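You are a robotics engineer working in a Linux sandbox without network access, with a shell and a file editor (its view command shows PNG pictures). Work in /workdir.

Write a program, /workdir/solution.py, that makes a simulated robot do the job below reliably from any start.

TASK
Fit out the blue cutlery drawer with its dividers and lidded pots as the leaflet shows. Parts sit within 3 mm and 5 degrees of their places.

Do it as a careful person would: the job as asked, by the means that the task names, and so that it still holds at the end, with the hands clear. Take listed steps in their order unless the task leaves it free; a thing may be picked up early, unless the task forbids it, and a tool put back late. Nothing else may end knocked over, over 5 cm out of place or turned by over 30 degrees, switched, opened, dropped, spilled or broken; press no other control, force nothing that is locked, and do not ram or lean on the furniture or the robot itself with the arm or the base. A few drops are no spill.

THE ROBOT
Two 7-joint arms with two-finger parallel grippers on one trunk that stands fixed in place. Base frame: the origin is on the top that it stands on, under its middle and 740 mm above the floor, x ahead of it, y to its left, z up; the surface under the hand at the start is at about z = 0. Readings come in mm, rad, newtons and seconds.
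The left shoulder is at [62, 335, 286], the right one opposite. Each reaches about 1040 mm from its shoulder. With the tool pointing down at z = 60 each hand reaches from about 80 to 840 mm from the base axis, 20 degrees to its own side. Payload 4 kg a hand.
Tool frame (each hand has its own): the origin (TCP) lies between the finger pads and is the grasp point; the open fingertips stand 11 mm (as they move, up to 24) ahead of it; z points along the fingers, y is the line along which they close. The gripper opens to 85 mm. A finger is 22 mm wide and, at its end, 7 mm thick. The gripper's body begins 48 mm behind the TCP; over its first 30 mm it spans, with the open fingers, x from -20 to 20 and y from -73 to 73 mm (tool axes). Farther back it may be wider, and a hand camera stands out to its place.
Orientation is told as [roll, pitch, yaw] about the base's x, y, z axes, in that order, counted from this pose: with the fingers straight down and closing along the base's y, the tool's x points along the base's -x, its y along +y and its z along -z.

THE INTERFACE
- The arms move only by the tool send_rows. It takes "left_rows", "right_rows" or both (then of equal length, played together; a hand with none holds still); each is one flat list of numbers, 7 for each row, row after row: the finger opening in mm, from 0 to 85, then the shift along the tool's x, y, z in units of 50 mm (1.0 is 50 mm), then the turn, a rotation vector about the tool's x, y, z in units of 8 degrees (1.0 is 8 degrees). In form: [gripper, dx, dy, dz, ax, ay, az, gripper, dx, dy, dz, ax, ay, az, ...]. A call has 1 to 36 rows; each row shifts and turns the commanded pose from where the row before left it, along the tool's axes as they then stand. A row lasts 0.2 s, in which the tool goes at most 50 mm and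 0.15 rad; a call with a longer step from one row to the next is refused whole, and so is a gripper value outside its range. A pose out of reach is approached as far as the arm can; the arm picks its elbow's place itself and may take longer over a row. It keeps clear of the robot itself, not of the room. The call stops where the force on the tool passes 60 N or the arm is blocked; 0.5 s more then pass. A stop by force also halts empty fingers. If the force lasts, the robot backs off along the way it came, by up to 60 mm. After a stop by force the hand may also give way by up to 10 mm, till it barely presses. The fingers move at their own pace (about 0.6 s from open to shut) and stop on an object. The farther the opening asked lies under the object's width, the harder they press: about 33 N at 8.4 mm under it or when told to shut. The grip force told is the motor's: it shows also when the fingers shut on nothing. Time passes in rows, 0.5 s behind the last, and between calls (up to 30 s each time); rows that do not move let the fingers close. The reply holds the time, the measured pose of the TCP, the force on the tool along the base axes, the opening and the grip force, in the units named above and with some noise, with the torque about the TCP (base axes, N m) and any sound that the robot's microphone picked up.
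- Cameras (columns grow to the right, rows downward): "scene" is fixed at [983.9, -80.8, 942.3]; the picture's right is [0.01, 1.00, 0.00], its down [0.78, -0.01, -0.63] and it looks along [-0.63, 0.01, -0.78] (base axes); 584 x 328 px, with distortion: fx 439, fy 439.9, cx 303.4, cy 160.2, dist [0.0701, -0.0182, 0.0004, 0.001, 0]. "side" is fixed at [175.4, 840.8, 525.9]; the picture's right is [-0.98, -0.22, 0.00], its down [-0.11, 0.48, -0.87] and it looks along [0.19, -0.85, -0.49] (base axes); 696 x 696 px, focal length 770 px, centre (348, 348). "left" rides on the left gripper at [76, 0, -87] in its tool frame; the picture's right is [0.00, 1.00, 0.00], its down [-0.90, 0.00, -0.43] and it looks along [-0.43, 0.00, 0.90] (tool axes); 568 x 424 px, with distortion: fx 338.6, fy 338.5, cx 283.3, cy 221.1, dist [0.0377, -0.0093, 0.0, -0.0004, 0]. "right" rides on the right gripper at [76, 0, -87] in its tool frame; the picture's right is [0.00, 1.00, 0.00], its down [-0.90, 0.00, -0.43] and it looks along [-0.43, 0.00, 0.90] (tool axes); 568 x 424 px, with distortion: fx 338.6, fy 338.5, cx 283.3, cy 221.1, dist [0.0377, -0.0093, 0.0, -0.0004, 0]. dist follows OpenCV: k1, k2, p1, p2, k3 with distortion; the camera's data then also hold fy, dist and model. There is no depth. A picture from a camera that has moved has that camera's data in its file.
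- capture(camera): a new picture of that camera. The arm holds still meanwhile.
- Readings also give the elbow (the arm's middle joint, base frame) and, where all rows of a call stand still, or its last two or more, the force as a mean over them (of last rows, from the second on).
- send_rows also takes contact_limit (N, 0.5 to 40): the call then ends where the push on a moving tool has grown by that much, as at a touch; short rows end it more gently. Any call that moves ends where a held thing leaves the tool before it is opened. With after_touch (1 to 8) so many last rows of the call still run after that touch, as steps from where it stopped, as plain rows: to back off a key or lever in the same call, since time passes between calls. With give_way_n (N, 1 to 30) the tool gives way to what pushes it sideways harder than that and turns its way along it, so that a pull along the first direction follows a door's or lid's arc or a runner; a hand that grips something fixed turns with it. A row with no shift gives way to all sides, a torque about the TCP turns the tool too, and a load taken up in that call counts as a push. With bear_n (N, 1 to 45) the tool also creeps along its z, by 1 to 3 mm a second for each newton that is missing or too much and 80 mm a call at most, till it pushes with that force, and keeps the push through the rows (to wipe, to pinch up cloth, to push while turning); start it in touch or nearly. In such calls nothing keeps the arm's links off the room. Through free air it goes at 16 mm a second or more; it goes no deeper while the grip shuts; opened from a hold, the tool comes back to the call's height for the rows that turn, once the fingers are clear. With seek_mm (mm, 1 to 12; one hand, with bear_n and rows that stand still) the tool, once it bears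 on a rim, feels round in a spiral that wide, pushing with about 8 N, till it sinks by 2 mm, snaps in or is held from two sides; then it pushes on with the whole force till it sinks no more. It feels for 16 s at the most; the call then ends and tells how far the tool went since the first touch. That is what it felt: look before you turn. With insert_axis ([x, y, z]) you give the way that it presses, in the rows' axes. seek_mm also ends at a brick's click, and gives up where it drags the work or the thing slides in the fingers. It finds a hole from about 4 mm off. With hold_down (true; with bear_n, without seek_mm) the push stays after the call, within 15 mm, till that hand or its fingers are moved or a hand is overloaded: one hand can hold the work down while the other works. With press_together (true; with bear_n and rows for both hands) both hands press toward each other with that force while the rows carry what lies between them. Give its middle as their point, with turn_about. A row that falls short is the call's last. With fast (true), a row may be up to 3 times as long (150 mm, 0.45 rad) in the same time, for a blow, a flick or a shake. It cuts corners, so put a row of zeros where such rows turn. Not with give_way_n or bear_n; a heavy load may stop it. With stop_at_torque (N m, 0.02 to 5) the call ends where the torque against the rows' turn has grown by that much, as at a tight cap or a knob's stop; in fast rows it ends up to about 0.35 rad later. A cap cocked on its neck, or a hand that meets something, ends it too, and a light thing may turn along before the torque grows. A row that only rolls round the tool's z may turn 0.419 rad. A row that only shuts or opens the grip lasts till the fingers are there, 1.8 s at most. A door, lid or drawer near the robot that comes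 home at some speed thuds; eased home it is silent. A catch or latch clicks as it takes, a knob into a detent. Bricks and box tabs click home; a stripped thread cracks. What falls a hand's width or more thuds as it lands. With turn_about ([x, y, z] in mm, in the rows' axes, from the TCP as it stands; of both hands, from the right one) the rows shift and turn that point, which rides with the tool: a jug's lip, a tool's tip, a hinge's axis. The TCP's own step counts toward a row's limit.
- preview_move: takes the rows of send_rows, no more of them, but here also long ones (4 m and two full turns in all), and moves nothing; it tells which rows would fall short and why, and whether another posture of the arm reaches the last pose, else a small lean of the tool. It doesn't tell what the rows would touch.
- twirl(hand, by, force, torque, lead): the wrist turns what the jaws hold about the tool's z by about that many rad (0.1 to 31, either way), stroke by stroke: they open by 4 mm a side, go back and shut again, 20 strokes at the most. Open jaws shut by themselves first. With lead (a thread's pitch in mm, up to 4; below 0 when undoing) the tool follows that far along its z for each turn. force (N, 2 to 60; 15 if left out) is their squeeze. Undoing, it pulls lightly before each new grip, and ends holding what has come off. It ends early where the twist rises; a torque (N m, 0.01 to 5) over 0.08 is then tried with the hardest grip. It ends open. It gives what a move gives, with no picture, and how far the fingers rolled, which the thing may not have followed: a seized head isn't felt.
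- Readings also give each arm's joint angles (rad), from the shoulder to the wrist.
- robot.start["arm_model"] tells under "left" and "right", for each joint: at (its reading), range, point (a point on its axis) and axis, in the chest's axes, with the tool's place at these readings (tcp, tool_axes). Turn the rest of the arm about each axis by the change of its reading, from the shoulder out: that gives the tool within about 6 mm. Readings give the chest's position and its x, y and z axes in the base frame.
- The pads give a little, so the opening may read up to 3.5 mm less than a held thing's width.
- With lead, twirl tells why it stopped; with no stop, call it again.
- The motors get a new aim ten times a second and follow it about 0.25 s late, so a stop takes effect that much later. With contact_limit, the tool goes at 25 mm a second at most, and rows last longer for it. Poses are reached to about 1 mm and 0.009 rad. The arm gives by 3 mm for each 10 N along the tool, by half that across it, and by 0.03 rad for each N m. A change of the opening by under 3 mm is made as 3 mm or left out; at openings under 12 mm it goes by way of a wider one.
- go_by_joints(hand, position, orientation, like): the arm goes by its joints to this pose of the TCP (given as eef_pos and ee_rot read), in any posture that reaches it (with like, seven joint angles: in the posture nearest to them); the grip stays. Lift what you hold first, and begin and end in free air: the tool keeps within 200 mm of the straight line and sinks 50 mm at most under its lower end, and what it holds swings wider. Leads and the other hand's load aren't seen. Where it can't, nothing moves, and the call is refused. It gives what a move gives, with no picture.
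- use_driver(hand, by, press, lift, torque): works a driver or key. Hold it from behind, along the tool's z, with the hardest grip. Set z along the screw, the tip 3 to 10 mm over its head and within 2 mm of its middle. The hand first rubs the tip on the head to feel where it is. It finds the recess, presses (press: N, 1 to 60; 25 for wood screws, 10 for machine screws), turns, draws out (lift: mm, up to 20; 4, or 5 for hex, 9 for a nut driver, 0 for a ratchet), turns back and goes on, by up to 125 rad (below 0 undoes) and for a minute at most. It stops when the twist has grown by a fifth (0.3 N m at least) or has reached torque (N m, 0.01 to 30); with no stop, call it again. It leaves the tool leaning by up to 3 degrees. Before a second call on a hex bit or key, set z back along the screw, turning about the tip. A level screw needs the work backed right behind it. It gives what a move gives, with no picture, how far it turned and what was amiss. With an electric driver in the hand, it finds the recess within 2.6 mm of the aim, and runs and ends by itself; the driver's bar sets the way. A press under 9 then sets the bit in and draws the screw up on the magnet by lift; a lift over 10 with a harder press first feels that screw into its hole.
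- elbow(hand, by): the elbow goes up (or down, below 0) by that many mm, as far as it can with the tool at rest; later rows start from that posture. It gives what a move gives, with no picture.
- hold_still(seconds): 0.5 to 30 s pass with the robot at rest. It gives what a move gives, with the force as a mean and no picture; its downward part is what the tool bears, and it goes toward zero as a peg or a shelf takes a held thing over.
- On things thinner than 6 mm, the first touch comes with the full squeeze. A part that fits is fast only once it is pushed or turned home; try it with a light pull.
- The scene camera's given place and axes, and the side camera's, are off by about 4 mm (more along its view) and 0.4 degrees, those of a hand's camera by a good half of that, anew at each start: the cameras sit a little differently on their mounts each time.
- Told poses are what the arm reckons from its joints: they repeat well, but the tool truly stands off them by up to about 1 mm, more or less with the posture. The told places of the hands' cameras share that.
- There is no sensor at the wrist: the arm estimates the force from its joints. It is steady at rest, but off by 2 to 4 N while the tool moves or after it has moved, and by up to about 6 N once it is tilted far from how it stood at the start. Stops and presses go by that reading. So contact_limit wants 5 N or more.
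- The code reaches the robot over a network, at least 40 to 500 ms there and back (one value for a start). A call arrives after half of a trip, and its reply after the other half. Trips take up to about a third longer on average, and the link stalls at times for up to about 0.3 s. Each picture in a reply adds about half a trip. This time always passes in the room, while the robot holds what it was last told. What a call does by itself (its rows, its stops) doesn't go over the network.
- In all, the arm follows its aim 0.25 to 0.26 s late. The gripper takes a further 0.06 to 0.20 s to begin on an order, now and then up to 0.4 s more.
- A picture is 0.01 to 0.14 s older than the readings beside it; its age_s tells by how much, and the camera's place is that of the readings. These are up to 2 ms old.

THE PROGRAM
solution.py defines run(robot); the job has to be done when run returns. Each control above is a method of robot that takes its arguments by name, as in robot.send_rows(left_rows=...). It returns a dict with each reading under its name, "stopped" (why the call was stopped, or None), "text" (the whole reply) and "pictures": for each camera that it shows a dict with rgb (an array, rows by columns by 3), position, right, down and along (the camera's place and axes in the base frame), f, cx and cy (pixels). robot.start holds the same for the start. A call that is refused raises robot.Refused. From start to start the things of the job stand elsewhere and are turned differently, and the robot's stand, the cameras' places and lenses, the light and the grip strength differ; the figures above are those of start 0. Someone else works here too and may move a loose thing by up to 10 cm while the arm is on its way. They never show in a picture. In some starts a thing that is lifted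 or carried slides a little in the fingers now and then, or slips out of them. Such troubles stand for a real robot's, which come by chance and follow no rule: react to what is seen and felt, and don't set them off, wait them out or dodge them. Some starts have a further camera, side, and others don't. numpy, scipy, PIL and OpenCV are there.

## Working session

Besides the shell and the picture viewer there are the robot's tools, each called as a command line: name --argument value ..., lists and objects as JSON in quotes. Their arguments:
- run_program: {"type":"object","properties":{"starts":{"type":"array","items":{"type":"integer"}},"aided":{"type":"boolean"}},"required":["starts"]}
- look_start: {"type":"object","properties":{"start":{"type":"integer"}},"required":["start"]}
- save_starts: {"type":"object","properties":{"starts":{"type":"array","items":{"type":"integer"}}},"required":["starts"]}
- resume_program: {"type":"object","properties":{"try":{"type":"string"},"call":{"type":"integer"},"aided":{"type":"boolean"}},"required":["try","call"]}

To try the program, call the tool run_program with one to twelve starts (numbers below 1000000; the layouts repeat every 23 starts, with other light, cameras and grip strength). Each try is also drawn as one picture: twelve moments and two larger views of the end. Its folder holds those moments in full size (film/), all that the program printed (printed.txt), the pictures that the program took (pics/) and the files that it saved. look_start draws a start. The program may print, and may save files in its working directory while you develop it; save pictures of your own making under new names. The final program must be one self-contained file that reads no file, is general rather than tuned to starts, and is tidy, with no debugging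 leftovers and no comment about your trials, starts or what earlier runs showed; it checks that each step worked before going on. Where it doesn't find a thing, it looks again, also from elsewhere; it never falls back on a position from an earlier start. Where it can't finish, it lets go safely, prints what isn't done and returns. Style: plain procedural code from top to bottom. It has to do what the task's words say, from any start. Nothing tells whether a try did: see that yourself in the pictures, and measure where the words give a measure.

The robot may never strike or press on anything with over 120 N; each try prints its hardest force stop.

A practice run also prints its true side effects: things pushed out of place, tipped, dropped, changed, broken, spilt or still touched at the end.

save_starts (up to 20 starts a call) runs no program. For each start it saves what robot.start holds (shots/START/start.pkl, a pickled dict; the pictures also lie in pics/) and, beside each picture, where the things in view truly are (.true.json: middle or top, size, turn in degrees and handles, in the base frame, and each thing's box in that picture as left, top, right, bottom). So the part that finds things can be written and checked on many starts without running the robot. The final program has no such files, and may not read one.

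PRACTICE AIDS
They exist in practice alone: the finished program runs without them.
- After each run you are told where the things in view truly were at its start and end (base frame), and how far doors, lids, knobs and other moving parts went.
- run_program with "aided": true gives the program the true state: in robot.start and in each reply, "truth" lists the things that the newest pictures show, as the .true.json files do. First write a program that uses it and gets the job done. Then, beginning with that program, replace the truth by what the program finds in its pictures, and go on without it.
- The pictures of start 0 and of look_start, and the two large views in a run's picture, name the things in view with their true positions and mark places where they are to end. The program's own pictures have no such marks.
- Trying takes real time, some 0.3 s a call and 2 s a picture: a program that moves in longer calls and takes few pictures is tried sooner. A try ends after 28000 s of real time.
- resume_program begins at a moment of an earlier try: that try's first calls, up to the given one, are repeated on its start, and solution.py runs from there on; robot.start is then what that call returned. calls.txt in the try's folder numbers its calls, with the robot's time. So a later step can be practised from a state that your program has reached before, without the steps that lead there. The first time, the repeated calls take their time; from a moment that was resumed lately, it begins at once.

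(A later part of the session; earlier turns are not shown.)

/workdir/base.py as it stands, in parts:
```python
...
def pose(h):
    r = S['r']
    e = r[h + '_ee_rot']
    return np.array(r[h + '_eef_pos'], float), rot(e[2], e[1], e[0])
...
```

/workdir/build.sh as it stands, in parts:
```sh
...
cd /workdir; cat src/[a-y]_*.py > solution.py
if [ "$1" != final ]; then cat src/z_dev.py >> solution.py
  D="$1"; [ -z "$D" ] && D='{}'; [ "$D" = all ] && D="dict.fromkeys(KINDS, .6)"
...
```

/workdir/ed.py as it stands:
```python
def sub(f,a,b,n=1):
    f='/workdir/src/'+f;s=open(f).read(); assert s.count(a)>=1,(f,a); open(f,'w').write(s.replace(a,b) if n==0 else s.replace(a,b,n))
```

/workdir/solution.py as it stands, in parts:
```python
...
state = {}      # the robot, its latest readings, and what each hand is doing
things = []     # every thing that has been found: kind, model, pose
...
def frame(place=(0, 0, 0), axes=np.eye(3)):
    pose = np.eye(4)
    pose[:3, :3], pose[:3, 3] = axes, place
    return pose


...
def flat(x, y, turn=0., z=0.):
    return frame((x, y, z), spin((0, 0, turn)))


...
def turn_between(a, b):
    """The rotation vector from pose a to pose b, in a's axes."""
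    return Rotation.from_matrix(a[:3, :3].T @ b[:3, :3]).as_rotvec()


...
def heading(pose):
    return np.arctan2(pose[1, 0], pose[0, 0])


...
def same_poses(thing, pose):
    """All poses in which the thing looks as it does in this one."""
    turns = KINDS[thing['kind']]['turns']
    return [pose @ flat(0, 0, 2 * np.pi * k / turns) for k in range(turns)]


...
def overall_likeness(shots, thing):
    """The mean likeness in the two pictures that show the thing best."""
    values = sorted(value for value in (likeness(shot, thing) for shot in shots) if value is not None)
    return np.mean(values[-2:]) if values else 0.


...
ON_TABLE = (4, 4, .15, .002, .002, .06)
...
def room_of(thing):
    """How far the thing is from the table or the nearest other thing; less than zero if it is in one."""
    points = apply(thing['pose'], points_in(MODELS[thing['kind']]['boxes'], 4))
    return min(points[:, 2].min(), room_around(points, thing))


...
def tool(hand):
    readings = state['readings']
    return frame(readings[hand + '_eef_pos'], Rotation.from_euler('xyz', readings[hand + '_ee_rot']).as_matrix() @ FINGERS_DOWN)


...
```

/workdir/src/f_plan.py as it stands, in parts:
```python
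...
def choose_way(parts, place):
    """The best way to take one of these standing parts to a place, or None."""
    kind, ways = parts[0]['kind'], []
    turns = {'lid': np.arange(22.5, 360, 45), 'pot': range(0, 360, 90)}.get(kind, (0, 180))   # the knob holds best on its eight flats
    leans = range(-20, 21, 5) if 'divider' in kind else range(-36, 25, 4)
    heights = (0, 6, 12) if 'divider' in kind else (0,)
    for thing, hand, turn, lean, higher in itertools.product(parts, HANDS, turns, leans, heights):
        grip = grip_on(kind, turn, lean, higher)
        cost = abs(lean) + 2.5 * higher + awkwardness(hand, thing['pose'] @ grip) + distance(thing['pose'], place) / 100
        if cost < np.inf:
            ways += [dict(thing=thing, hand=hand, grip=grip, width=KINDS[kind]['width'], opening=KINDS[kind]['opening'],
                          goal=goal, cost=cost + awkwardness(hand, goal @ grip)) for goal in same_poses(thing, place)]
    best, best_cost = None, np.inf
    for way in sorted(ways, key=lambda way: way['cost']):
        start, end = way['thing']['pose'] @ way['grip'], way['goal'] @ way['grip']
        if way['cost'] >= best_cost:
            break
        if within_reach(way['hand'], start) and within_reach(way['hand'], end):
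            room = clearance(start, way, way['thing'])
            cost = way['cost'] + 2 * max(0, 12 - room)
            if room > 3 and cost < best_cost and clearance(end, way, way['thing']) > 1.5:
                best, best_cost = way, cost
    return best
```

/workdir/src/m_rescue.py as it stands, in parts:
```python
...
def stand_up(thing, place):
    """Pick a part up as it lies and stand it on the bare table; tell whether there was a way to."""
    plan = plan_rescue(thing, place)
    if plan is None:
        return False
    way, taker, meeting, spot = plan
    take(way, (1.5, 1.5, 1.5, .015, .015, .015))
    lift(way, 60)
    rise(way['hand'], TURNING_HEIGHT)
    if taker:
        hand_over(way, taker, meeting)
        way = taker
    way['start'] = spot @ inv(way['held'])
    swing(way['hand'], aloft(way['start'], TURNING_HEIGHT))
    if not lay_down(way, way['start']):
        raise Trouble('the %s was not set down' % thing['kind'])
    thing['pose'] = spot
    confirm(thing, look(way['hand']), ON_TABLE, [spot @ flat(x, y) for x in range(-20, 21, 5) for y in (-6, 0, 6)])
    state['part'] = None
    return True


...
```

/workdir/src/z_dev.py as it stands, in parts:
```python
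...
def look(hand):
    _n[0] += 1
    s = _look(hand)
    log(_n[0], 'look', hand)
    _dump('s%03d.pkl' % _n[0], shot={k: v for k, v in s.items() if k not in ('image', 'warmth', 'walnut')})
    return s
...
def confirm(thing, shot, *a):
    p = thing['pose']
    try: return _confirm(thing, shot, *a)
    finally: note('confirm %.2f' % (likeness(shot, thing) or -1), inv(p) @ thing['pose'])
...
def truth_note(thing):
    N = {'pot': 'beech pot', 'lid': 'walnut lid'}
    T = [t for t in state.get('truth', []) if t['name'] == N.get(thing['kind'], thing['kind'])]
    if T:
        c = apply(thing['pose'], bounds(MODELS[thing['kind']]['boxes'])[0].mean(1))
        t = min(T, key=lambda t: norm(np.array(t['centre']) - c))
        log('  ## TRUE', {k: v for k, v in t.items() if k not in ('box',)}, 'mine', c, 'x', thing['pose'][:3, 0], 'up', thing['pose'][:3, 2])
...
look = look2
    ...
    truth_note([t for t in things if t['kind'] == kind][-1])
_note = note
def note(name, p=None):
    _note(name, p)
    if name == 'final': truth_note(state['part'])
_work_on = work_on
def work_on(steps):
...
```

```bash
cd /workdir; for r in 104 102 105; do echo == $r; awk '/==== take pot/{p=1} p' runs/022_start$r/log.txt | grep -E "====|## (aim|down|final|sought|press|held)" | cut -c1-170; done
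```

```text
== 104
==== take pot [390.72 -232.89 -1.19 | -1.7 -0.3 508.2] right tool [ 390.67 -232.78   70.49] z [ 0. -0. -1.] width 57 call 293
  ## held 0.91 slid 0.0 [-0.03 0.40 -0.01 | -0.0 3.3 4.7]
  ## held 0.92 slid 0.0 [0.03 0.32 -0.01 | -0.0 3.3 4.5]
  ## held 0.92 slid 0.0 [0.02 0.31 -0.01 | -0.0 3.3 4.2]
  ## aim [0.13 -0.22 56.72 | 2.0 0.3 3.8]
  ## down [0.71 0.19 -0.68 | -2.0 3.3 3.8]
  ## final [1.37 0.01 0.00 | 0.0 0.0 1.4]
==== take pot [214.36 -416.47 -0.55 | -3.6 2.7 1156.8] right tool [ 216.8  -417.22   72.98] z [-0.19  0.08 -0.98] width 57 call 328
  ## held 0.94 slid -0.0 [0.36 0.81 -0.49 | 5.4 0.0 1.3]
  ## held 0.92 slid -0.0 [0.30 0.72 -0.49 | 5.4 0.0 0.2]
  ## held 0.92 slid 0.0 [0.28 0.69 -0.49 | 5.4 0.0 1.0]
  ## aim [0.49 -0.60 55.85 | -7.0 -2.0 0.7]
  ## down [0.30 -0.56 -0.54 | -1.0 2.0 -0.5]
  ## final [0.26 -1.16 0.00 | 0.0 0.0 -1.7]
==== take lid [448.38 -381.55 -0.48 | 0.3 0.7 1075.4] right tool [ 448.4  -381.55   36.28] z [-0. -0. -1.] width 16 call 363
  ## held 0.81 slid 0.0 [-0.02 0.25 -0.69 | 2.3 -0.0 4.2]
  ## held 0.77 slid -0.0 [0.25 0.31 -0.69 | 2.3 -0.0 4.3]
  ## held 0.71 slid -0.0 [0.41 0.32 -0.69 | 2.3 -0.0 4.6]
  ## aim [-0.04 0.18 11.65 | 0.3 -0.0 1.2]
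  ## down [-0.07 -0.42 -1.05 | 0.3 -2.0 -0.8]
  ## final [-0.48 -1.91 0.00 | 0.0 0.0 1.6]
==== take lid [567.24 -348.41 -0.15 | -0.2 -0.3 1415.8] right tool [ 567.23 -348.41   36.61] z [ 0.  0. -1.] width 16 call 400
  ## held 0.72 slid 0.0 [0.38 -0.12 0.17 | -1.8 -0.0 3.1]
  ## held 0.78 slid 0.0 [0.24 0.08 0.17 | -1.8 -0.0 7.3]
  ## held 0.73 slid 0.0 [0.23 0.09 0.17 | -1.8 -0.0 7.0]
  ## aim [-0.33 0.30 12.60 | -1.8 0.0 -5.4]
  ## down [-0.53 -0.23 -0.50 | 0.2 -0.0 -5.4]
  ## final [-0.67 -0.55 0.00 | 0.0 0.0 -6.8]
== 102
==== take pot [482.35 -318.39 -0.08 | -2.4 -1.5 1430.5] right tool [ 482.17 -318.33   71.59] z [ 0. -0. -1.] width 57 call 305
  ## held 0.89 slid 0.0 [0.05 0.94 -0.81 | 2.8 0.0 1.3]
  ## held 0.87 slid -0.0 [-0.11 0.62 -0.81 | 2.8 -0.0 3.0]
  ## held 0.88 slid -0.0 [-0.11 0.64 -0.81 | 2.8 -0.0 3.7]
  ## aim [0.18 0.09 55.42 | -4.2 -4.0 -7.1]
  ## down [-0.26 -0.62 -0.68 | -0.2 -2.0 -7.1]
  ## final [-0.54 -1.60 0.00 | 0.0 0.0 -6.3]
==== take pot [416.34 -544.85 -0.00 | -3.8 0.1 200.5] right tool [ 416.32 -544.58   71.67] z [ 0. -0. -1.] width 57 call 341
  ## held 0.89 slid 0.0 [0.41 0.19 0.31 | -0.0 1.6 4.0]
  ## held 0.78 slid -0.0 [0.63 -0.16 0.31 | -0.0 1.6 3.4]
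  ## held 0.76 slid 0.0 [0.67 -0.20 0.31 | -0.0 1.6 2.8]
  ## aim [-0.03 -0.35 56.64 | 2.0 -0.4 2.7]
  ## down [0.28 0.06 -0.46 | 2.0 3.6 4.7]
  ## final [0.24 -0.03 0.00 | 0.0 0.0 7.8]
==== take lid [216.03 -531.12 0.03 | 0.3 0.8 1096.5] right tool [ 216.06 -531.11   36.8 ] z [-0. -0. -1.] width 16 call 378
  ## held 0.77 slid -0.0 [0.03 0.94 0.70 | -3.5 1.5 3.1]
  ## held 0.63 slid 0.0 [-0.55 0.80 0.70 | -3.5 1.5 12.7]
  ## held 0.64 slid -0.0 [-0.54 0.80 0.70 | -3.5 1.5 12.4]
  ## aim [0.06 0.10 12.14 | -1.5 6.1 -3.3]
  ## down [-0.38 -0.43 -0.36 | -2.3 4.3 -3.3]
  ## final [0.12 -1.17 0.00 | 0.0 0.0 -12.9]
==== take lid [188.67 -358.50 -0.08 | 0.6 1.4 839.4] left tool [ 191.91 -354.96   38.77] z [-0.19 -0.21 -0.96] width 16 call 416
  ## held 0.68 slid -0.0 [-0.04 0.00 -0.05 | -0.0 -4.3 4.2]
  ## held 0.76 slid 0.0 [0.81 -0.36 -0.05 | 0.0 -4.3 -2.6]
  ## held 0.77 slid 0.0 [0.86 -0.51 -0.05 | 0.0 -4.3 -3.2]
  ## aim [0.40 -0.54 11.91 | -0.0 -0.6 -3.9]
  ## down [0.26 -0.63 -0.29 | -0.0 0.4 -5.9]
  ## final [0.25 0.45 0.00 | 0.0 0.0 2.5]
== 105
==== take pot [401.08 -400.66 -0.38 | -1.7 -0.0 517.5] right tool [ 401.04 -400.54   71.29] z [ 0. -0. -1.] width 57 call 381
  ## held 0.72 slid -0.0 [0.80 0.56 -0.59 | 0.0 -8.0 -0.7]
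  ## held 0.74 slid 0.0 [0.87 0.43 -0.59 | -0.0 -8.0 1.4]
  ## held 0.73 slid -0.0 [0.87 0.44 -0.59 | -0.0 -8.0 2.0]
  ## aim [-0.46 0.05 56.34 | 0.0 1.0 -1.8]
  ## down [-0.01 -0.27 -0.26 | 4.0 -1.0 -2.9]
  ## final [1.28 -0.36 0.00 | 0.0 0.0 -1.2]
==== take pot [54.06 -230.12 -0.15 | 0.2 1.8 1441.0] right tool [  54.94 -224.15   74.38] z [-0.06 -0.47 -0.88] width 57 call 418
  ## held 0.82 slid 0.0 [0.10 0.39 -0.36 | -0.0 -10.9 -0.1]
  ## held 0.80 slid 5.0 [0.23 0.47 -5.34 | -0.0 -10.9 2.1]
  ## held 0.79 slid 5.0 [0.22 0.46 -5.33 | -0.0 -10.9 2.9]
  ## aim [-0.10 -0.12 56.34 | -0.0 5.4 5.6]
  ## down [-1.02 -0.90 0.53 | -0.0 4.4 3.6]
  ## press [-0.79 0.03 -0.57 | -0.5 -0.0 -0.9]
  ## final [-0.26 -0.85 0.00 | 0.0 0.0 7.0]
==== take lid [417.07 -531.53 0.07 | -0.8 -0.1 667.2] right tool [ 417.06 -531.5    36.83] z [ 0. -0. -1.] width 16 call 456
==== locate lid [ 415.72 -531.35   25.  ] call 467
==== take lid [375.30 -445.33 -0.40 | -2.0 -0.9 2277.1] right tool [ 375.24 -445.33   36.36] z [ 0.  0. -1.] width 16 call 505
  ## held 0.71 slid 0.0 [-0.07 -0.17 0.44 | -3.5 3.5 -11.7]
  ## held 0.78 slid -0.0 [0.07 -0.48 0.44 | -3.5 3.5 -9.2]
  ## held 0.71 slid -0.0 [0.12 -0.49 0.44 | -3.5 3.5 -8.6]
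  ## aim [-0.05 -0.02 12.07 | -2.0 -5.0 4.0]
  ## down [0.10 -0.32 -0.83 | -2.1 -0.7 4.0]
  ## final [-0.87 -1.46 0.00 | 0.0 0.0 1.8]
==== take lid [123.72 -418.08 -0.21 | 0.5 0.8 90.4] right tool [ 127.52 -425.27   38.87] z [-0.22  0.42 -0.88] width 16 call 542
  ## held 0.61 slid -0.0 [0.15 0.46 -0.09 | -5.2 -2.2 -0.1]
==== locate lid [ 124.9 -419.8   25. ] call 564
==== take lid [121.57 -413.67 -0.04 | -1.0 -0.3 -3072.6] right tool [ 127.71 -418.98   39.04] z [-0.35  0.31 -0.88] width 16 call 610
  ## held 0.81 slid 0.0 [-0.48 -0.24 0.19 | 1.7 1.7 -1.3]
  ## held 0.45 slid 4.0 [-0.61 1.00 -3.77 | 1.5 1.9 -139.6]
  ## held 0.52 slid 2.4 [-3.01 2.71 -2.15 | 1.4 2.0 -204.4]
  ## aim [-0.07 -0.16 12.17 | -0.6 -0.6 -1.2]
  ## down [0.13 0.24 2.17 | -0.6 -0.6 -1.2]
  ## press [-1.56 0.11 -3.89 | -0.9 1.0 -1.8]
  ## press [-1.27 -0.11 -4.04 | -0.9 1.0 -1.8]
==== locate lid [ 184.68 -104.17   25.  ] call 642
==== plan 2.1s lid call 676 [('left', array([ 0.  , -0.  , 36.26]), array([ 0.,  0., -1.]), array([-1., -0., -0.]), 'w 16 o 36 c 7.4'), None] False [349.23 -224.89 0.00 |
==== take lid [187.40 -98.00 72.20 | 80.0 -63.5 -106.3] left tool [ 184.95 -100.77  108.28] z [ 0.07  0.08 -0.99] width 16 call 676
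==== take lid [349.73 -225.38 -0.03 | 0.6 0.0 10.2] right tool [ 349.73 -225.4    36.74] z [-0.  0. -1.] width 16 call 702
  ## held 0.79 slid 0.0 [-0.68 -0.17 -0.64 | 1.0 -1.0 -9.6]
  ## held 0.77 slid 0.0 [-0.76 -0.06 -0.64 | 1.0 -1.0 -7.5]
  ## held 0.67 slid -0.0 [-0.73 -0.08 -0.64 | 1.0 -1.0 -8.6]
  ## aim [0.50 -0.36 11.50 | -1.9 4.7 -3.3]
  ## down [0.68 0.01 -0.70 | -2.6 2.5 -3.3]
  ## final [1.12 0.58 0.00 | 0.0 0.0 4.9]
```

```bash
cd /workdir; awk '/==== take lid/{p=1} p' runs/022_start104/log.txt | cut -c1-190 | head -60
```

```text
==== take lid [448.38 -381.55 -0.48 | 0.3 0.7 1075.4] right tool [ 448.4  -381.55   36.28] z [-0. -0. -1.] width 16 call 363
364 550.9 r go_b 0  [447.8, -381.8, 220.0] [-0.002, 0.004, 2.648] F [0.4, 0.7, 0.7] 78.0  
365 552.3 r send 4  [448.7, -381.3, 136.1] [0.0, 0.004, 2.65] F [-1.0, -0.5, 2.2] 78.0  
366 553.5 r send 1  [448.6, -381.2, 136.0] [0.0, 0.002, 2.65] F [-1.0, -0.4, 2.2] 40.0  
367 look right
  ## confirm 0.84 [0.96 1.00 0.11 | 1.0 0.0 -2.5]
368 555.0 r send 4  [447.4, -379.7, 96.8] [0.0, 0.002, 2.65] F [-0.2, -0.8, 2.1] 40.0  
369 555.8 r go_b 0  [448.5, -380.3, 86.3] [0.0, 0.004, 2.648] F [0.3, -0.7, 2.1] 40.0  
370 556.6 r go_b 0  [448.3, -380.1, 85.8] [-0.002, -0.007, 2.641] F [-0.3, -0.6, 2.1] 40.0  
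371 557.4 r go_b 0  [447.5, -381.0, 87.0] [-0.002, -0.007, 2.641] F [-0.9, -0.4, 1.6] 40.0  
372 558.2 r go_b 0  [448.1, -380.1, 86.9] [0.0, 0.002, 2.641] F [-0.4, -0.9, 0.9] 40.0  
373 562.2 r send 17 {'contact_limit': 10} [448.4, -379.9, 35.2] [0.0, 0.002, 2.641] F [-2.0, -0.8, 1.3] 40.0  
374 look right
  ## confirm 0.74 [-0.19 0.97 -0.58 | -3.3 -0.0 4.2]
375 563.2 r send 1  [446.7, -380.2, 36.5] [0.0, 0.004, 2.641] F [-2.2, -0.9, 1.4] 40.0  
376 564.4 r send 1  [446.7, -380.3, 36.5] [0.0, 0.004, 2.641] F [-2.2, -0.9, 1.4] 16.0  
377 look right
  ## held 0.81 slid 0.0 [-0.02 0.25 -0.69 | 2.3 -0.0 4.2]
378 567.1 r send 10  [446.2, -379.8, 132.0] [0.0, 0.004, 2.641] F [-1.7, -1.7, -1.8] 16.0  
379 568.4 r go_b 0  [402.2, -321.7, 132.3] [0.002, 0.005, 2.988] F [1.8, -0.8, 0.0] 16.0  
380 569.6 r go_b 0  [359.1, -264.5, 132.4] [0.002, 0.004, -2.955] F [-0.2, -0.5, -0.8] 16.0  
381 571.0 r go_b 0  [315.7, -206.5, 133.5] [-0.002, 0.004, -2.609] F [-0.2, -0.9, 1.4] 16.0  
382 572.4 r go_b 0  [272.1, -148.7, 133.2] [0.0, 0.002, -2.267] F [0.5, -2.2, -0.1] 16.0  
383 573.8 r go_b 0  [228.8, -91.5, 132.5] [-0.005, 0.002, -1.92] F [0.3, -0.4, 1.0] 16.0  
384 575.1 r go_b 0  [184.6, -33.5, 133.6] [0.001, 0.0, -1.576] F [-0.1, -0.7, 1.2] 16.0  
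385 look right
  ## held 0.77 slid -0.0 [0.25 0.31 -0.69 | 2.3 -0.0 4.3]
386 576.2 r send 2 {'contact_limit': 8} [186.2, -33.7, 124.3] [0.002, 0.0, -1.578] F [0.1, -0.1, 2.0] 16.0  
387 look right
  ## held 0.71 slid -0.0 [0.41 0.32 -0.69 | 2.3 -0.0 4.6]
  ## drawer 0.91 [0.18 -0.29 0.00 | 0.0 0.0 0.5]
388 577.3 r go_b 0  [185.3, -34.4, 116.2] [0.002, 0.0, -1.578] F [-0.1, 0.6, 1.0] 16.0  
389 578.1 r go_b 0  [186.6, -33.2, 116.6] [0.002, 0.0, -1.578] F [-1.1, 0.5, 0.3] 16.0  
390 578.9 r go_b 0  [186.0, -34.3, 116.3] [-0.005, 0.005, -1.569] F [0.3, 0.2, 0.4] 16.0  
391 579.7 r go_b 0  [186.1, -34.1, 116.1] [0.0, 0.002, -1.574] F [0.0, -0.8, 0.5] 16.0  
  ## aim [-0.04 0.18 11.65 | 0.3 -0.0 1.2]
392 582.7 r send 12 {'contact_limit': 5} [186.0, -33.7, 104.7] [-0.002, 0.004, -1.576] F [2.0, -0.6, 2.0] 16.0  
393 583.9 r send 3 {'contact_limit': 10} [186.2, -33.5, 103.4] [-0.002, 0.002, -1.576] F [1.0, -2.6, 10.3] 16.0  
  ## down [-0.07 -0.42 -1.05 | 0.3 -2.0 -0.8]
394 585.5 r send 1  [186.2, -33.5, 103.4] [-0.002, 0.004, -1.576] F [1.2, -1.3, 1.8] 39.6  
395 587.0 r send 5  [186.0, -34.6, 210.7] [0.0, 0.004, -1.576] F [0.7, -0.3, 0.8] 39.6  
396 look right
  ## drawer 0.94 [-0.09 -0.25 0.00 | 0.0 0.0 -0.5]
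  ## confirm 0.96 [-0.48 -1.91 0.00 | 0.0 0.0 1.6]
  ## final [-0.48 -1.91 0.00 | 0.0 0.0 1.6]
397 588.0 r send 1  [186.1, -34.2, 220.3] [0.0, 0.004, -1.576] F [-0.3, -0.9, 0.0] 39.6  
398 589.3 r go_b 0  [185.5, -103.7, 253.8] [0.0, 0.005, -1.576] F [0.1, 0.3, -0.6] 39.6  
399 590.1 r send 1  [185.4, -103.3, 253.8] [-0.002, 0.004, -1.576] F [0.1, 0.3, -0.6] 39.6  
400 look right
  ## drawer 0.90 [-0.06 0.42 0.00 | 0.0 0.0 -0.6]
==== take lid [567.24 -348.41 -0.15 | -0.2 -0.3 1415.8] right tool [ 567.23 -348.41   36.61] z [ 0.  0. -1.] width 16 call 400
401 593.7 r go_b 0  [567.4, -348.8, 219.3] [0.0, -0.002, 2.988] F [0.0, 0.0, 1.8] 39.6  
402 595.0 r send 4  [567.3, -347.9, 136.9] [0.0, 0.0, 2.99] F [-1.0, -1.0, 1.3] 39.6  
403 595.8 r send 1  [566.9, -348.1, 137.0] [0.0, 0.0, 2.99] F [-0.4, -1.3, 0.9] 39.6  
404 look right
  ## confirm 0.88 [0.36 0.74 -0.05 | 0.7 -0.4 -0.6]
405 597.5 r send 5  [566.8, -347.8, 96.3] [0.0, -0.002, 2.99] F [0.4, -0.7, 3.0] 39.6  
406 598.4 r go_b 0  [567.0, -347.8, 86.8] [0.0, 0.0, 2.99] F [0.1, -1.2, 2.3] 39.6  
407 599.1 r go_b 0  [566.7, -347.8, 86.5] [0.0, 0.0, 2.99] F [0.0, -1.3, 2.3] 39.6  
408 599.9 r go_b 0  [566.8, -347.8, 86.5] [0.0, 0.0, 2.981] F [-0.4, -1.0, 2.1] 39.6  
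```

```bash
cd /workdir; cat ed.py; cp -r src src_v4; sed -i '/^ *note(/d' src/k_hand.py src/m_rescue.py; grep -n "note(" src/[a-y]*.py
PYTHONPATH=. python - <<'EOF'
from ed import sub
sub('src/z_dev.py', """_note = note
def note(name, p=None):
    _note(name, p)
    if name == 'final': truth_note(state['part'])
""", """def off_place(thing, pose):
    places = [t for s in state['steps'] if s['kind'] == thing['kind'] for t in same_poses(thing, things[0]['pose'] @ s['place'])]
    place = min(places, key=lambda p: norm((p - pose)[:2, 3]) + 100 * norm(turn_between(p, pose)))
    return frame(things[0]['pose'][:3, :3].T @ (pose - place)[:3, 3], place[:3, :3].T @ pose[:3, :3])
_settle = settle
def settle(hand, goal):
    _settle(hand, goal)
    for way in state['ways']:
        if way['hand'] == hand: note('aim', off_place(way['thing'], tool(hand) @ way['held']))
_release = release
def release(way, back):
    if 'held' in way: note('down', off_place(way['thing'], tool(way['hand']) @ way['held']))
    return _release(way, back)
_press = press
def press(thing, hand):
    r = _press(thing, hand); note('press %s' % r); return r
_make_sure = make_sure
def make_sure(thing, hand, *a):
    _make_sure(thing, hand, *a)
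    note('final %s heading %.0f' % (thing['kind'], np.degrees(heading(inv(things[0]['pose']) @ tool(hand)))), off_place(thing, thing['pose'])); truth_note(thing)
_best_fit = best_fit
def best_fit(shots, *a):
    thing = _best_fit(shots, *a)
    note('far/close %d %.2f room %.1f' % (len(shots), overall_likeness(shots, thing), room_of(thing)) if thing else 'far none', thing and thing['pose']); return thing
_drag = drag
def drag(thing):
    r = _drag(thing); note('drag %s' % r); return r
""")
sub('src/f_plan.py', """    turns = {'lid': np.arange(22.5, 360, 45), 'pot': range(0, 360, 90)}.get(kind, (0, 180))   # the knob holds best on its eight flats
""", """    knob_flats = np.arange(22.5, 360, 45)
    turns = {'lid': knob_flats, 'pot': range(0, 360, 90)}.get(kind, (0, 180))
""")
sub('src/m_rescue.py', """    confirm(thing, look(way['hand']), ON_TABLE, [spot @ flat(x, y) for x in range(-20, 21, 5) for y in (-6, 0, 6)])
""", """    round_about = [spot @ flat(x, y) for x in range(-20, 21, 5) for y in (-6, 0, 6)]
    confirm(thing, look(way['hand']), ON_TABLE, round_about)
""")
EOF
./build.sh; awk 'length>125{print FILENAME": "FNR": "length}' src/[a-y]*.py; python -m pyflakes solution.py 2>&1 | head
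```

```text
def sub(f,a,b,n=1):
    f='/workdir/src/'+f;s=open(f).read(); assert s.count(a)>=1,(f,a); open(f,'w').write(s.replace(a,b) if n==0 else s.replace(a,b,n))
src/c_vision.py: 20: 134
src/c_vision.py: 22: 127
src/c_vision.py: 54: 133
src/c_vision.py: 228: 131
src/d_hunt.py: 29: 139
src/d_hunt.py: 44: 127
src/d_hunt.py: 96: 128
src/e_arm.py: 12: 128
src/f_plan.py: 77: 131
src/f_plan.py: 83: 134
src/r_run.py: 96: 126
python3.13: No module named pyflakesTraceback (most recent call last):
  File "<stdin>", line 2, in <module>
  File "/workdir/ed.py", line 2, in sub
    f='/workdir/src/'+f;s=open(f).read(); assert s.count(a)>=1,(f,a); open(f,'w').write(s.replace(a,b) if n==0 else s.replace(a,b,n))
                          ~~~~^^^
FileNotFoundError: [Errno 2] No such file or directory: '/workdir/src/src/z_dev.py'
```

```bash
cd /workdir; PYTHONPATH=. python - <<'EOF'
from ed import sub
sub('z_dev.py', """_note = note
def note(name, p=None):
    _note(name, p)
    if name == 'final': truth_note(state['part'])
""", """def off_place(thing, pose):
    places = [t for s in state['steps'] if s['kind'] == thing['kind'] for t in same_poses(thing, things[0]['pose'] @ s['place'])]
    place = min(places, key=lambda p: norm((p - pose)[:2, 3]) + 100 * norm(turn_between(p, pose)))
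    return frame(things[0]['pose'][:3, :3].T @ (pose - place)[:3, 3], place[:3, :3].T @ pose[:3, :3])
_settle = settle
def settle(hand, goal):
    _settle(hand, goal)
    for way in state['ways']:
        if way['hand'] == hand: note('aim', off_place(way['thing'], tool(hand) @ way['held']))
_release = release
def release(way, back):
    if 'held' in way: note('down', off_place(way['thing'], tool(way['hand']) @ way['held']))
    return _release(way, back)
_press = press
def press(thing, hand):
    r = _press(thing, hand); note('press %s' % r); return r
_make_sure = make_sure
def make_sure(thing, hand, *a):
    _make_sure(thing, hand, *a)
    note('final %s heading %.0f' % (thing['kind'], np.degrees(heading(inv(things[0]['pose']) @ tool(hand)))), off_place(thing, thing['pose'])); truth_note(thing)
_best_fit = best_fit
def best_fit(shots, *a):
    thing = _best_fit(shots, *a)
    note('far/close %d %.2f room %.1f' % (len(shots), overall_likeness(shots, thing), room_of(thing)) if thing else 'far none', thing and thing['pose']); return thing
_drag = drag
def drag(thing):
    r = _drag(thing); note('drag %s' % r); return r
""")
sub('f_plan.py', """    turns = {'lid': np.arange(22.5, 360, 45), 'pot': range(0, 360, 90)}.get(kind, (0, 180))   # the knob holds best on its eight flats
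""", """    knob_flats = np.arange(22.5, 360, 45)
    turns = {'lid': knob_flats, 'pot': range(0, 360, 90)}.get(kind, (0, 180))
""")
sub('m_rescue.py', """    confirm(thing, look(way['hand']), ON_TABLE, [spot @ flat(x, y) for x in range(-20, 21, 5) for y in (-6, 0, 6)])
""", """    round_about = [spot @ flat(x, y) for x in range(-20, 21, 5) for y in (-6, 0, 6)]
    confirm(thing, look(way['hand']), ON_TABLE, round_about)
""")
EOF
./build.sh; grep -c "" solution.py
```

```text
1843
```

run_program --starts '[112,113,114,115,116,117,118,119,120,121,122,123]'

```text
start 112: the program ran to its end; ended at 858 s after 458 calls; force stops 0; side effects: none; picture: runs/023_start112/film.png
truly, at the start (base frame, mm): cross divider middle [360.0, 395.0, 23.0], turned 0.0 degrees; long divider middle [360.0, 350.0, 23.0], turned 180.0 degrees; long divider middle [360.0, 305.0, 23.0], turned 180.0 degrees; long divider middle [360.0, 260.0, 23.0], turned 180.0 degrees; short divider middle [270.0, -350.0, 23.0], turned -90.0 degrees; beech pot middle [291.0, -460.0, 32.0], turned 56.0 degrees; walnut lid middle [166.0, -426.0, 13.0], turned 163.0 degrees; short divider middle [320.0, -350.0, 23.0], turned -90.0 degrees; beech pot middle [401.0, -361.0, 32.0], turned 155.0 degrees; walnut lid middle [261.0, -567.0, 13.0], turned -57.0 degrees; leaflet middle [683.0, 51.0, 133.0], turned -85.0 degrees; cutlery drawer middle [366.0, -50.0, 40.0], turned 90.0 degrees
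truly, at the end (base frame, mm): cross divider middle [270.0, -51.0, 32.0], turned -90.0 degrees; long divider middle [340.0, 19.0, 32.0], turned -180.0 degrees; long divider middle [340.0, -50.0, 32.0], turned 180.0 degrees; long divider middle [340.0, -120.0, 32.0], turned -180.0 degrees; short divider middle [385.0, 53.0, 32.0], turned -90.0 degrees; beech pot middle [236.0, -153.0, 41.0], turned 180.0 degrees; walnut lid middle [237.0, -152.0, 80.0], turned -90.0 degrees; short divider middle [386.0, -15.0, 32.0], turned 90.0 degrees; beech pot middle [236.0, -83.0, 41.0], turned -90.0 degrees; walnut lid middle [236.0, -83.0, 80.0], turned 90.0 degrees
The drawer is fitted out.

start 113: the program ran to its end; ended at 680 s after 445 calls; force stops 0; side effects: none; picture: runs/023_start113/film.png
truly, at the start (base frame, mm): cross divider middle [310.0, 445.0, 23.0], turned 0.0 degrees; long divider middle [310.0, 400.0, 23.0], turned 180.0 degrees; long divider middle [310.0, 355.0, 23.0], turned 180.0 degrees; long divider middle [310.0, 310.0, 23.0], turned 180.0 degrees; short divider middle [220.0, -300.0, 23.0], turned -90.0 degrees; beech pot middle [145.0, -239.0, 32.0], turned 169.0 degrees; walnut lid middle [476.0, -349.0, 13.0], turned -78.0 degrees; short divider middle [270.0, -300.0, 23.0], turned -90.0 degrees; beech pot middle [449.0, -483.0, 32.0], turned -99.0 degrees; walnut lid middle [441.0, -247.0, 13.0], turned 96.0 degrees; leaflet middle [609.0, -26.0, 133.0], turned -88.0 degrees; cutlery drawer middle [316.0, 0.0, 40.0], turned 90.0 degrees
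truly, at the end (base frame, mm): cross divider middle [219.0, 0.0, 32.0], turned -90.0 degrees; long divider middle [289.0, -69.0, 32.0], turned 180.0 degrees; long divider middle [289.0, 69.0, 32.0], turned 180.0 degrees; long divider middle [289.0, 0.0, 32.0], turned 180.0 degrees; short divider middle [334.0, 34.0, 32.0], turned -90.0 degrees; beech pot middle [185.0, -103.0, 41.0], turned -180.0 degrees; walnut lid middle [185.0, -103.0, 80.0], turned 0.0 degrees; short divider middle [334.0, 103.0, 32.0], turned -91.0 degrees; beech pot middle [186.0, -34.0, 41.0], turned 0.0 degrees; walnut lid middle [186.0, -34.0, 80.0], turned 90.0 degrees
The drawer is fitted out.

start 114: the program ran to its end; ended at 827 s after 526 calls; force stops 0; side effects: none; picture: runs/023_start114/film.png
truly, at the start (base frame, mm): cross divider middle [360.0, 445.0, 23.0], turned 0.0 degrees; long divider middle [360.0, 400.0, 23.0], turned 180.0 degrees; long divider middle [360.0, 355.0, 23.0], turned 180.0 degrees; long divider middle [360.0, 310.0, 23.0], turned 180.0 degrees; short divider middle [270.0, -300.0, 23.0], turned -90.0 degrees; beech pot middle [496.0, -405.0, 32.0], turned 57.0 degrees; walnut lid middle [237.0, -377.0, 13.0], turned 177.0 degrees; short divider middle [320.0, -300.0, 23.0], turned -90.0 degrees; beech pot middle [117.0, -177.0, 32.0], turned 4.0 degrees; walnut lid middle [376.0, -419.0, 13.0], turned -52.0 degrees; cutlery drawer middle [366.0, 0.0, 40.0], turned 90.0 degrees; leaflet middle [674.0, 57.0, 133.0], turned -96.0 degrees
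truly, at the end (base frame, mm): cross divider middle [270.0, 0.0, 32.0], turned -90.0 degrees; long divider middle [340.0, 70.0, 32.0], turned 180.0 degrees; long divider middle [340.0, 0.0, 32.0], turned 180.0 degrees; long divider middle [340.0, -69.0, 32.0], turned -180.0 degrees; short divider middle [385.0, 35.0, 32.0], turned -90.0 degrees; beech pot middle [236.0, -33.0, 41.0], turned -180.0 degrees; walnut lid middle [236.0, -102.0, 80.0], turned -90.0 degrees; short divider middle [385.0, 104.0, 32.0], turned -90.0 degrees; beech pot middle [235.0, -103.0, 41.0], turned 0.0 degrees; walnut lid middle [236.0, -32.0, 80.0], turned 0.0 degrees
Beginning anew, as the short divider does not go in
The drawer is fitted out.

start 115: the program ran to its end; ended at 822 s after 511 calls; force stops 0; side effects: none; picture: runs/023_start115/film.png
truly, at the start (base frame, mm): cross divider middle [360.0, 395.0, 23.0], turned 0.0 degrees; long divider middle [360.0, 350.0, 23.0], turned 180.0 degrees; long divider middle [360.0, 305.0, 23.0], turned 180.0 degrees; long divider middle [360.0, 260.0, 23.0], turned 180.0 degrees; short divider middle [270.0, -350.0, 23.0], turned -90.0 degrees; beech pot middle [393.0, -601.0, 32.0], turned 95.0 degrees; walnut lid middle [384.0, -343.0, 13.0], turned 50.0 degrees; short divider middle [320.0, -350.0, 23.0], turned -90.0 degrees; beech pot middle [387.0, -474.0, 32.0], turned 83.0 degrees; walnut lid middle [498.0, -369.0, 13.0], turned 3.0 degrees; cutlery drawer middle [366.0, -50.0, 40.0], turned 90.0 degrees; leaflet middle [672.0, -162.0, 133.0], turned -96.0 degrees
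truly, at the end (base frame, mm): cross divider middle [270.0, -50.0, 32.0], turned -90.0 degrees; long divider middle [340.0, 19.0, 32.0], turned 180.0 degrees; long divider middle [340.0, -50.0, 32.0], turned 180.0 degrees; long divider middle [341.0, -119.0, 32.0], turned 180.0 degrees; short divider middle [385.0, -17.0, 32.0], turned -90.0 degrees; beech pot middle [235.0, -153.0, 41.0], turned -90.0 degrees; walnut lid middle [237.0, -83.0, 80.0], turned 90.0 degrees; short divider middle [385.0, 54.0, 32.0], turned 90.0 degrees; beech pot middle [237.0, -83.0, 41.0], turned 180.0 degrees; walnut lid middle [235.0, -153.0, 80.0], turned 90.0 degrees
Beginning anew, as the pot could not be lifted
The drawer is fitted out.

start 116: the program ran to its end; ended at 763 s after 470 calls; force stops 0; side effects: none; picture: runs/023_start116/film.png
truly, at the start (base frame, mm): cross divider middle [360.0, 395.0, 23.0], turned 0.0 degrees; long divider middle [360.0, 350.0, 23.0], turned 180.0 degrees; long divider middle [360.0, 305.0, 23.0], turned 180.0 degrees; long divider middle [360.0, 260.0, 23.0], turned 180.0 degrees; short divider middle [270.0, -350.0, 23.0], turned -90.0 degrees; beech pot middle [495.0, -323.0, 32.0], turned -126.0 degrees; walnut lid middle [320.0, -469.0, 13.0], turned 56.0 degrees; short divider middle [320.0, -350.0, 23.0], turned -90.0 degrees; beech pot middle [483.0, -423.0, 32.0], turned 120.0 degrees; walnut lid middle [512.0, -590.0, 13.0], turned 28.0 degrees; cutlery drawer middle [366.0, -50.0, 40.0], turned 90.0 degrees; leaflet middle [677.0, -5.0, 133.0], turned -86.0 degrees
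truly, at the end (base frame, mm): cross divider middle [272.0, -51.0, 32.0], turned -90.0 degrees; long divider middle [343.0, 18.0, 32.0], turned -180.0 degrees; long divider middle [342.0, -51.0, 32.0], turned 180.0 degrees; long divider middle [342.0, -120.0, 32.0], turned -180.0 degrees; short divider middle [388.0, -16.0, 32.0], turned -90.0 degrees; beech pot middle [238.0, -86.0, 41.0], turned 0.0 degrees; walnut lid middle [238.0, -85.0, 80.0], turned 180.0 degrees; short divider middle [387.0, 53.0, 32.0], turned 90.0 degrees; beech pot middle [238.0, -155.0, 41.0], turned 180.0 degrees; walnut lid middle [238.0, -155.0, 80.0], turned 90.0 degrees; cross screwdriver middle [162.0, 920.0, 101.0], turned 0.0 degrees
The drawer is fitted out.

start 117: the program ran to its end; ended at 855 s after 509 calls; force stops 0; side effects: none; picture: runs/023_start117/film.png
truly, at the start (base frame, mm): cross divider middle [360.0, 395.0, 23.0], turned 0.0 degrees; long divider middle [360.0, 350.0, 23.0], turned -180.0 degrees; long divider middle [360.0, 305.0, 23.0], turned -180.0 degrees; long divider middle [360.0, 260.0, 23.0], turned -180.0 degrees; short divider middle [270.0, -350.0, 23.0], turned -90.0 degrees; beech pot middle [427.0, -336.0, 32.0], turned 140.0 degrees; walnut lid middle [363.0, -502.0, 13.0], turned -91.0 degrees; short divider middle [320.0, -350.0, 23.0], turned -90.0 degrees; beech pot middle [472.0, -465.0, 32.0], turned -173.0 degrees; walnut lid middle [181.0, -312.0, 13.0], turned -152.0 degrees; leaflet middle [669.0, -62.0, 133.0], turned -91.0 degrees; cutlery drawer middle [366.0, -50.0, 40.0], turned 90.0 degrees
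truly, at the end (base frame, mm): cross divider middle [270.0, -49.0, 32.0], turned -90.0 degrees; long divider middle [340.0, 19.0, 32.0], turned -180.0 degrees; long divider middle [340.0, -50.0, 32.0], turned 180.0 degrees; long divider middle [340.0, -118.0, 32.0], turned 180.0 degrees; short divider middle [385.0, -16.0, 32.0], turned -90.0 degrees; beech pot middle [236.0, -83.0, 41.0], turned -90.0 degrees; walnut lid middle [236.0, -83.0, 80.0], turned 0.0 degrees; short divider middle [385.0, 55.0, 32.0], turned 90.0 degrees; beech pot middle [236.0, -152.0, 41.0], turned -90.0 degrees; walnut lid middle [236.0, -151.0, 80.0], turned 90.0 degrees; cross screwdriver middle [161.0, 920.0, 101.0], turned 0.0 degrees
Beginning anew, as the pot could not be lifted
The drawer is fitted out.

start 118: the program ran to its end; ended at 1473 s after 744 calls; force stops 0; side effects: none; picture: runs/023_start118/film.png
truly, at the start (base frame, mm): cross divider middle [310.0, 445.0, 23.0], turned 0.0 degrees; long divider middle [310.0, 400.0, 23.0], turned 180.0 degrees; long divider middle [310.0, 355.0, 23.0], turned 180.0 degrees; long divider middle [310.0, 310.0, 23.0], turned 180.0 degrees; short divider middle [220.0, -300.0, 23.0], turned -90.0 degrees; beech pot middle [217.0, -433.0, 32.0], turned 98.0 degrees; walnut lid middle [25.0, -229.0, 13.0], turned 37.0 degrees; short divider middle [270.0, -300.0, 23.0], turned -90.0 degrees; beech pot middle [327.0, -403.0, 32.0], turned -128.0 degrees; walnut lid middle [450.0, -235.0, 13.0], turned -56.0 degrees; cutlery drawer middle [316.0, 0.0, 40.0], turned 90.0 degrees; leaflet middle [631.0, -59.0, 133.0], turned -94.0 degrees
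truly, at the end (base frame, mm): cross divider middle [221.0, 0.0, 32.0], turned -90.0 degrees; long divider middle [290.0, -69.0, 32.0], turned 180.0 degrees; long divider middle [291.0, 0.0, 32.0], turned 180.0 degrees; long divider middle [291.0, 69.0, 32.0], turned 180.0 degrees; short divider middle [336.0, 34.0, 32.0], turned -90.0 degrees; beech pot middle [186.0, -101.0, 41.0], turned 179.0 degrees; walnut lid middle [185.0, -102.0, 80.0], turned -91.0 degrees; short divider middle [336.0, 103.0, 32.0], turned -90.0 degrees; beech pot middle [187.0, -32.0, 41.0], turned 0.0 degrees; walnut lid middle [187.0, -32.0, 80.0], turned -90.0 degrees
Beginning anew, as the hand was stopped on its way
Beginning anew, as the long divider could not be lifted
Beginning anew, as the pot could not be lifted
Beginning anew, as the lid is not down in its place
Beginning anew, as the lid could not be lifted
The drawer is fitted out.

start 119: the program ran to its end; ended at 834 s after 493 calls; force stops 0; side effects: none; picture: runs/023_start119/film.png
truly, at the start (base frame, mm): cross divider middle [360.0, 395.0, 23.0], turned 0.0 degrees; long divider middle [360.0, 350.0, 23.0], turned 180.0 degrees; long divider middle [360.0, 305.0, 23.0], turned 180.0 degrees; long divider middle [360.0, 260.0, 23.0], turned 180.0 degrees; short divider middle [270.0, -350.0, 23.0], turned -90.0 degrees; beech pot middle [172.0, -418.0, 32.0], turned -111.0 degrees; walnut lid middle [568.0, -429.0, 13.0], turned 56.0 degrees; short divider middle [320.0, -350.0, 23.0], turned -90.0 degrees; beech pot middle [195.0, -514.0, 32.0], turned 89.0 degrees; walnut lid middle [309.0, -499.0, 13.0], turned -97.0 degrees; cutlery drawer middle [366.0, -50.0, 40.0],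 turned 90.0 degrees; leaflet middle [683.0, -72.0, 133.0], turned -90.0 degrees
truly, at the end (base frame, mm): cross divider middle [269.0, -50.0, 32.0], turned -90.0 degrees; long divider middle [340.0, 19.0, 32.0], turned -180.0 degrees; long divider middle [340.0, -50.0, 32.0], turned 180.0 degrees; long divider middle [339.0, -119.0, 32.0], turned -180.0 degrees; short divider middle [385.0, -16.0, 32.0], turned -90.0 degrees; beech pot middle [235.0, -153.0, 41.0], turned 0.0 degrees; walnut lid middle [236.0, -153.0, 80.0], turned 90.0 degrees; short divider middle [384.0, 54.0, 32.0], turned 90.0 degrees; beech pot middle [235.0, -83.0, 41.0], turned -90.0 degrees; walnut lid middle [236.0, -83.0, 80.0], turned 0.0 degrees; cross screwdriver middle [162.0, 920.0, 101.0], turned 0.0 degrees
Beginning anew, as the pot is not where it was
The drawer is fitted out.

start 120: the program ran to its end; ended at 746 s after 459 calls; force stops 0; side effects: none; picture: runs/023_start120/film.png
truly, at the start (base frame, mm): cross divider middle [360.0, 395.0, 23.0], turned 0.0 degrees; long divider middle [360.0, 350.0, 23.0], turned -180.0 degrees; long divider middle [360.0, 305.0, 23.0], turned -180.0 degrees; long divider middle [360.0, 260.0, 23.0], turned -180.0 degrees; short divider middle [270.0, -350.0, 23.0], turned -90.0 degrees; beech pot middle [136.0, -432.0, 32.0], turned 11.0 degrees; walnut lid middle [481.0, -472.0, 13.0], turned 25.0 degrees; short divider middle [320.0, -350.0, 23.0], turned -90.0 degrees; beech pot middle [493.0, -606.0, 32.0], turned 34.0 degrees; walnut lid middle [169.0, -313.0, 13.0], turned -15.0 degrees; cutlery drawer middle [366.0, -50.0, 40.0], turned 90.0 degrees; leaflet middle [688.0, -126.0,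 133.0], turned -86.0 degrees
truly, at the end (base frame, mm): cross divider middle [270.0, -50.0, 32.0], turned -90.0 degrees; long divider middle [340.0, 19.0, 32.0], turned 180.0 degrees; long divider middle [340.0, -51.0, 32.0], turned 180.0 degrees; long divider middle [340.0, -120.0, 32.0], turned 180.0 degrees; short divider middle [385.0, -16.0, 32.0], turned -90.0 degrees; beech pot middle [236.0, -154.0, 41.0], turned -180.0 degrees; walnut lid middle [235.0, -83.0, 80.0], turned 90.0 degrees; short divider middle [386.0, 54.0, 32.0], turned 90.0 degrees; beech pot middle [235.0, -83.0, 41.0], turned -180.0 degrees; walnut lid middle [235.0, -154.0, 80.0], turned -90.0 degrees; cross screwdriver middle [161.0, 920.0, 101.0], turned 0.0 degrees
The drawer is fitted out.

start 121: the program ran to its end; ended at 933 s after 560 calls; force stops 0; side effects: none; picture: runs/023_start121/film.png
truly, at the start (base frame, mm): cross divider middle [360.0, 445.0, 23.0], turned 0.0 degrees; long divider middle [360.0, 400.0, 23.0], turned 180.0 degrees; long divider middle [360.0, 355.0, 23.0], turned 180.0 degrees; long divider middle [360.0, 310.0, 23.0], turned 180.0 degrees; short divider middle [270.0, -300.0, 23.0], turned -90.0 degrees; beech pot middle [466.0, -460.0, 32.0], turned -176.0 degrees; walnut lid middle [281.0, -409.0, 13.0], turned 63.0 degrees; short divider middle [320.0, -300.0, 23.0], turned -90.0 degrees; beech pot middle [476.0, -241.0, 32.0], turned 2.0 degrees; walnut lid middle [308.0, -524.0, 13.0], turned 84.0 degrees; cutlery drawer middle [366.0, 0.0, 40.0], turned 90.0 degrees; leaflet middle [676.0, 59.0, 133.0], turned -88.0 degrees
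truly, at the end (base frame, mm): cross divider middle [270.0, 0.0, 32.0], turned -90.0 degrees; long divider middle [340.0, 69.0, 32.0], turned -180.0 degrees; long divider middle [340.0, -69.0, 32.0], turned -180.0 degrees; long divider middle [340.0, 0.0, 32.0], turned 180.0 degrees; short divider middle [385.0, 34.0, 32.0], turned -90.0 degrees; beech pot middle [237.0, -103.0, 41.0], turned -90.0 degrees; walnut lid middle [237.0, -103.0, 80.0], turned 90.0 degrees; short divider middle [385.0, 104.0, 32.0], turned -90.0 degrees; beech pot middle [236.0, -34.0, 41.0], turned 90.0 degrees; walnut lid middle [236.0, -33.0, 80.0], turned 180.0 degrees
Beginning anew, as the cross divider could not be lifted
Beginning anew, as the pot is not where it was
The drawer is fitted out.

start 122: the program ran to its end; ended at 845 s after 540 calls; force stops 0; side effects: none; picture: runs/023_start122/film.png
truly, at the start (base frame, mm): cross divider middle [310.0, 445.0, 23.0], turned 0.0 degrees; long divider middle [310.0, 400.0, 23.0], turned 180.0 degrees; long divider middle [310.0, 355.0, 23.0], turned 180.0 degrees; long divider middle [310.0, 310.0, 23.0], turned 180.0 degrees; short divider middle [220.0, -300.0, 23.0], turned -90.0 degrees; beech pot middle [246.0, -385.0, 32.0], turned -105.0 degrees; walnut lid middle [368.0, -557.0, 13.0], turned -59.0 degrees; short divider middle [270.0, -300.0, 23.0], turned -90.0 degrees; beech pot middle [485.0, -363.0, 32.0], turned -132.0 degrees; walnut lid middle [390.0, -360.0, 13.0], turned -165.0 degrees; leaflet middle [611.0, 33.0, 133.0], turned -92.0 degrees; cutlery drawer middle [316.0, 0.0, 40.0], turned 90.0 degrees
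truly, at the end (base frame, mm): cross divider middle [220.0, 0.0, 32.0], turned -90.0 degrees; long divider middle [290.0, 0.0, 32.0], turned 180.0 degrees; long divider middle [290.0, 69.0, 32.0], turned -180.0 degrees; long divider middle [291.0, -69.0, 32.0], turned 180.0 degrees; short divider middle [335.0, 34.0, 32.0], turned -90.0 degrees; beech pot middle [186.0, -103.0, 41.0], turned 0.0 degrees; walnut lid middle [186.0, -103.0, 80.0], turned 0.0 degrees; short divider middle [335.0, 104.0, 32.0], turned -90.0 degrees; beech pot middle [186.0, -34.0, 41.0], turned 0.0 degrees; walnut lid middle [185.0, -33.0, 80.0], turned -90.0 degrees
Beginning anew, as the hand was stopped on its way
The drawer is fitted out.

start 123: the program ran to its end; ended at 699 s after 435 calls; force stops 0; side effects: none; picture: runs/023_start123/film.png
truly, at the start (base frame, mm): cross divider middle [310.0, 445.0, 23.0], turned 0.0 degrees; long divider middle [310.0, 400.0, 23.0], turned 180.0 degrees; long divider middle [310.0, 355.0, 23.0], turned 180.0 degrees; long divider middle [310.0, 310.0, 23.0], turned 180.0 degrees; short divider middle [220.0, -300.0, 23.0], turned -90.0 degrees; beech pot middle [400.0, -277.0, 32.0], turned 135.0 degrees; walnut lid middle [411.0, -557.0, 13.0], turned -4.0 degrees; short divider middle [270.0, -300.0, 23.0], turned -90.0 degrees; beech pot middle [387.0, -396.0, 32.0], turned -90.0 degrees; walnut lid middle [-7.0, -240.0, 13.0], turned 78.0 degrees; cutlery drawer middle [316.0, 0.0, 40.0], turned 90.0 degrees; leaflet middle [623.0, -117.0, 133.0], turned -94.0 degrees
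truly, at the end (base frame, mm): cross divider middle [220.0, 0.0, 32.0], turned -90.0 degrees; long divider middle [290.0, 69.0, 32.0], turned 180.0 degrees; long divider middle [290.0, 0.0, 32.0], turned 180.0 degrees; long divider middle [291.0, -69.0, 32.0], turned 180.0 degrees; short divider middle [335.0, 34.0, 32.0], turned -90.0 degrees; beech pot middle [186.0, -33.0, 41.0], turned 180.0 degrees; walnut lid middle [186.0, -32.0, 80.0], turned 90.0 degrees; short divider middle [335.0, 103.0, 32.0], turned -90.0 degrees; beech pot middle [185.0, -103.0, 41.0], turned 1.0 degrees; walnut lid middle [186.0, -103.0, 80.0], turned 1.0 degrees
The drawer is fitted out.
```

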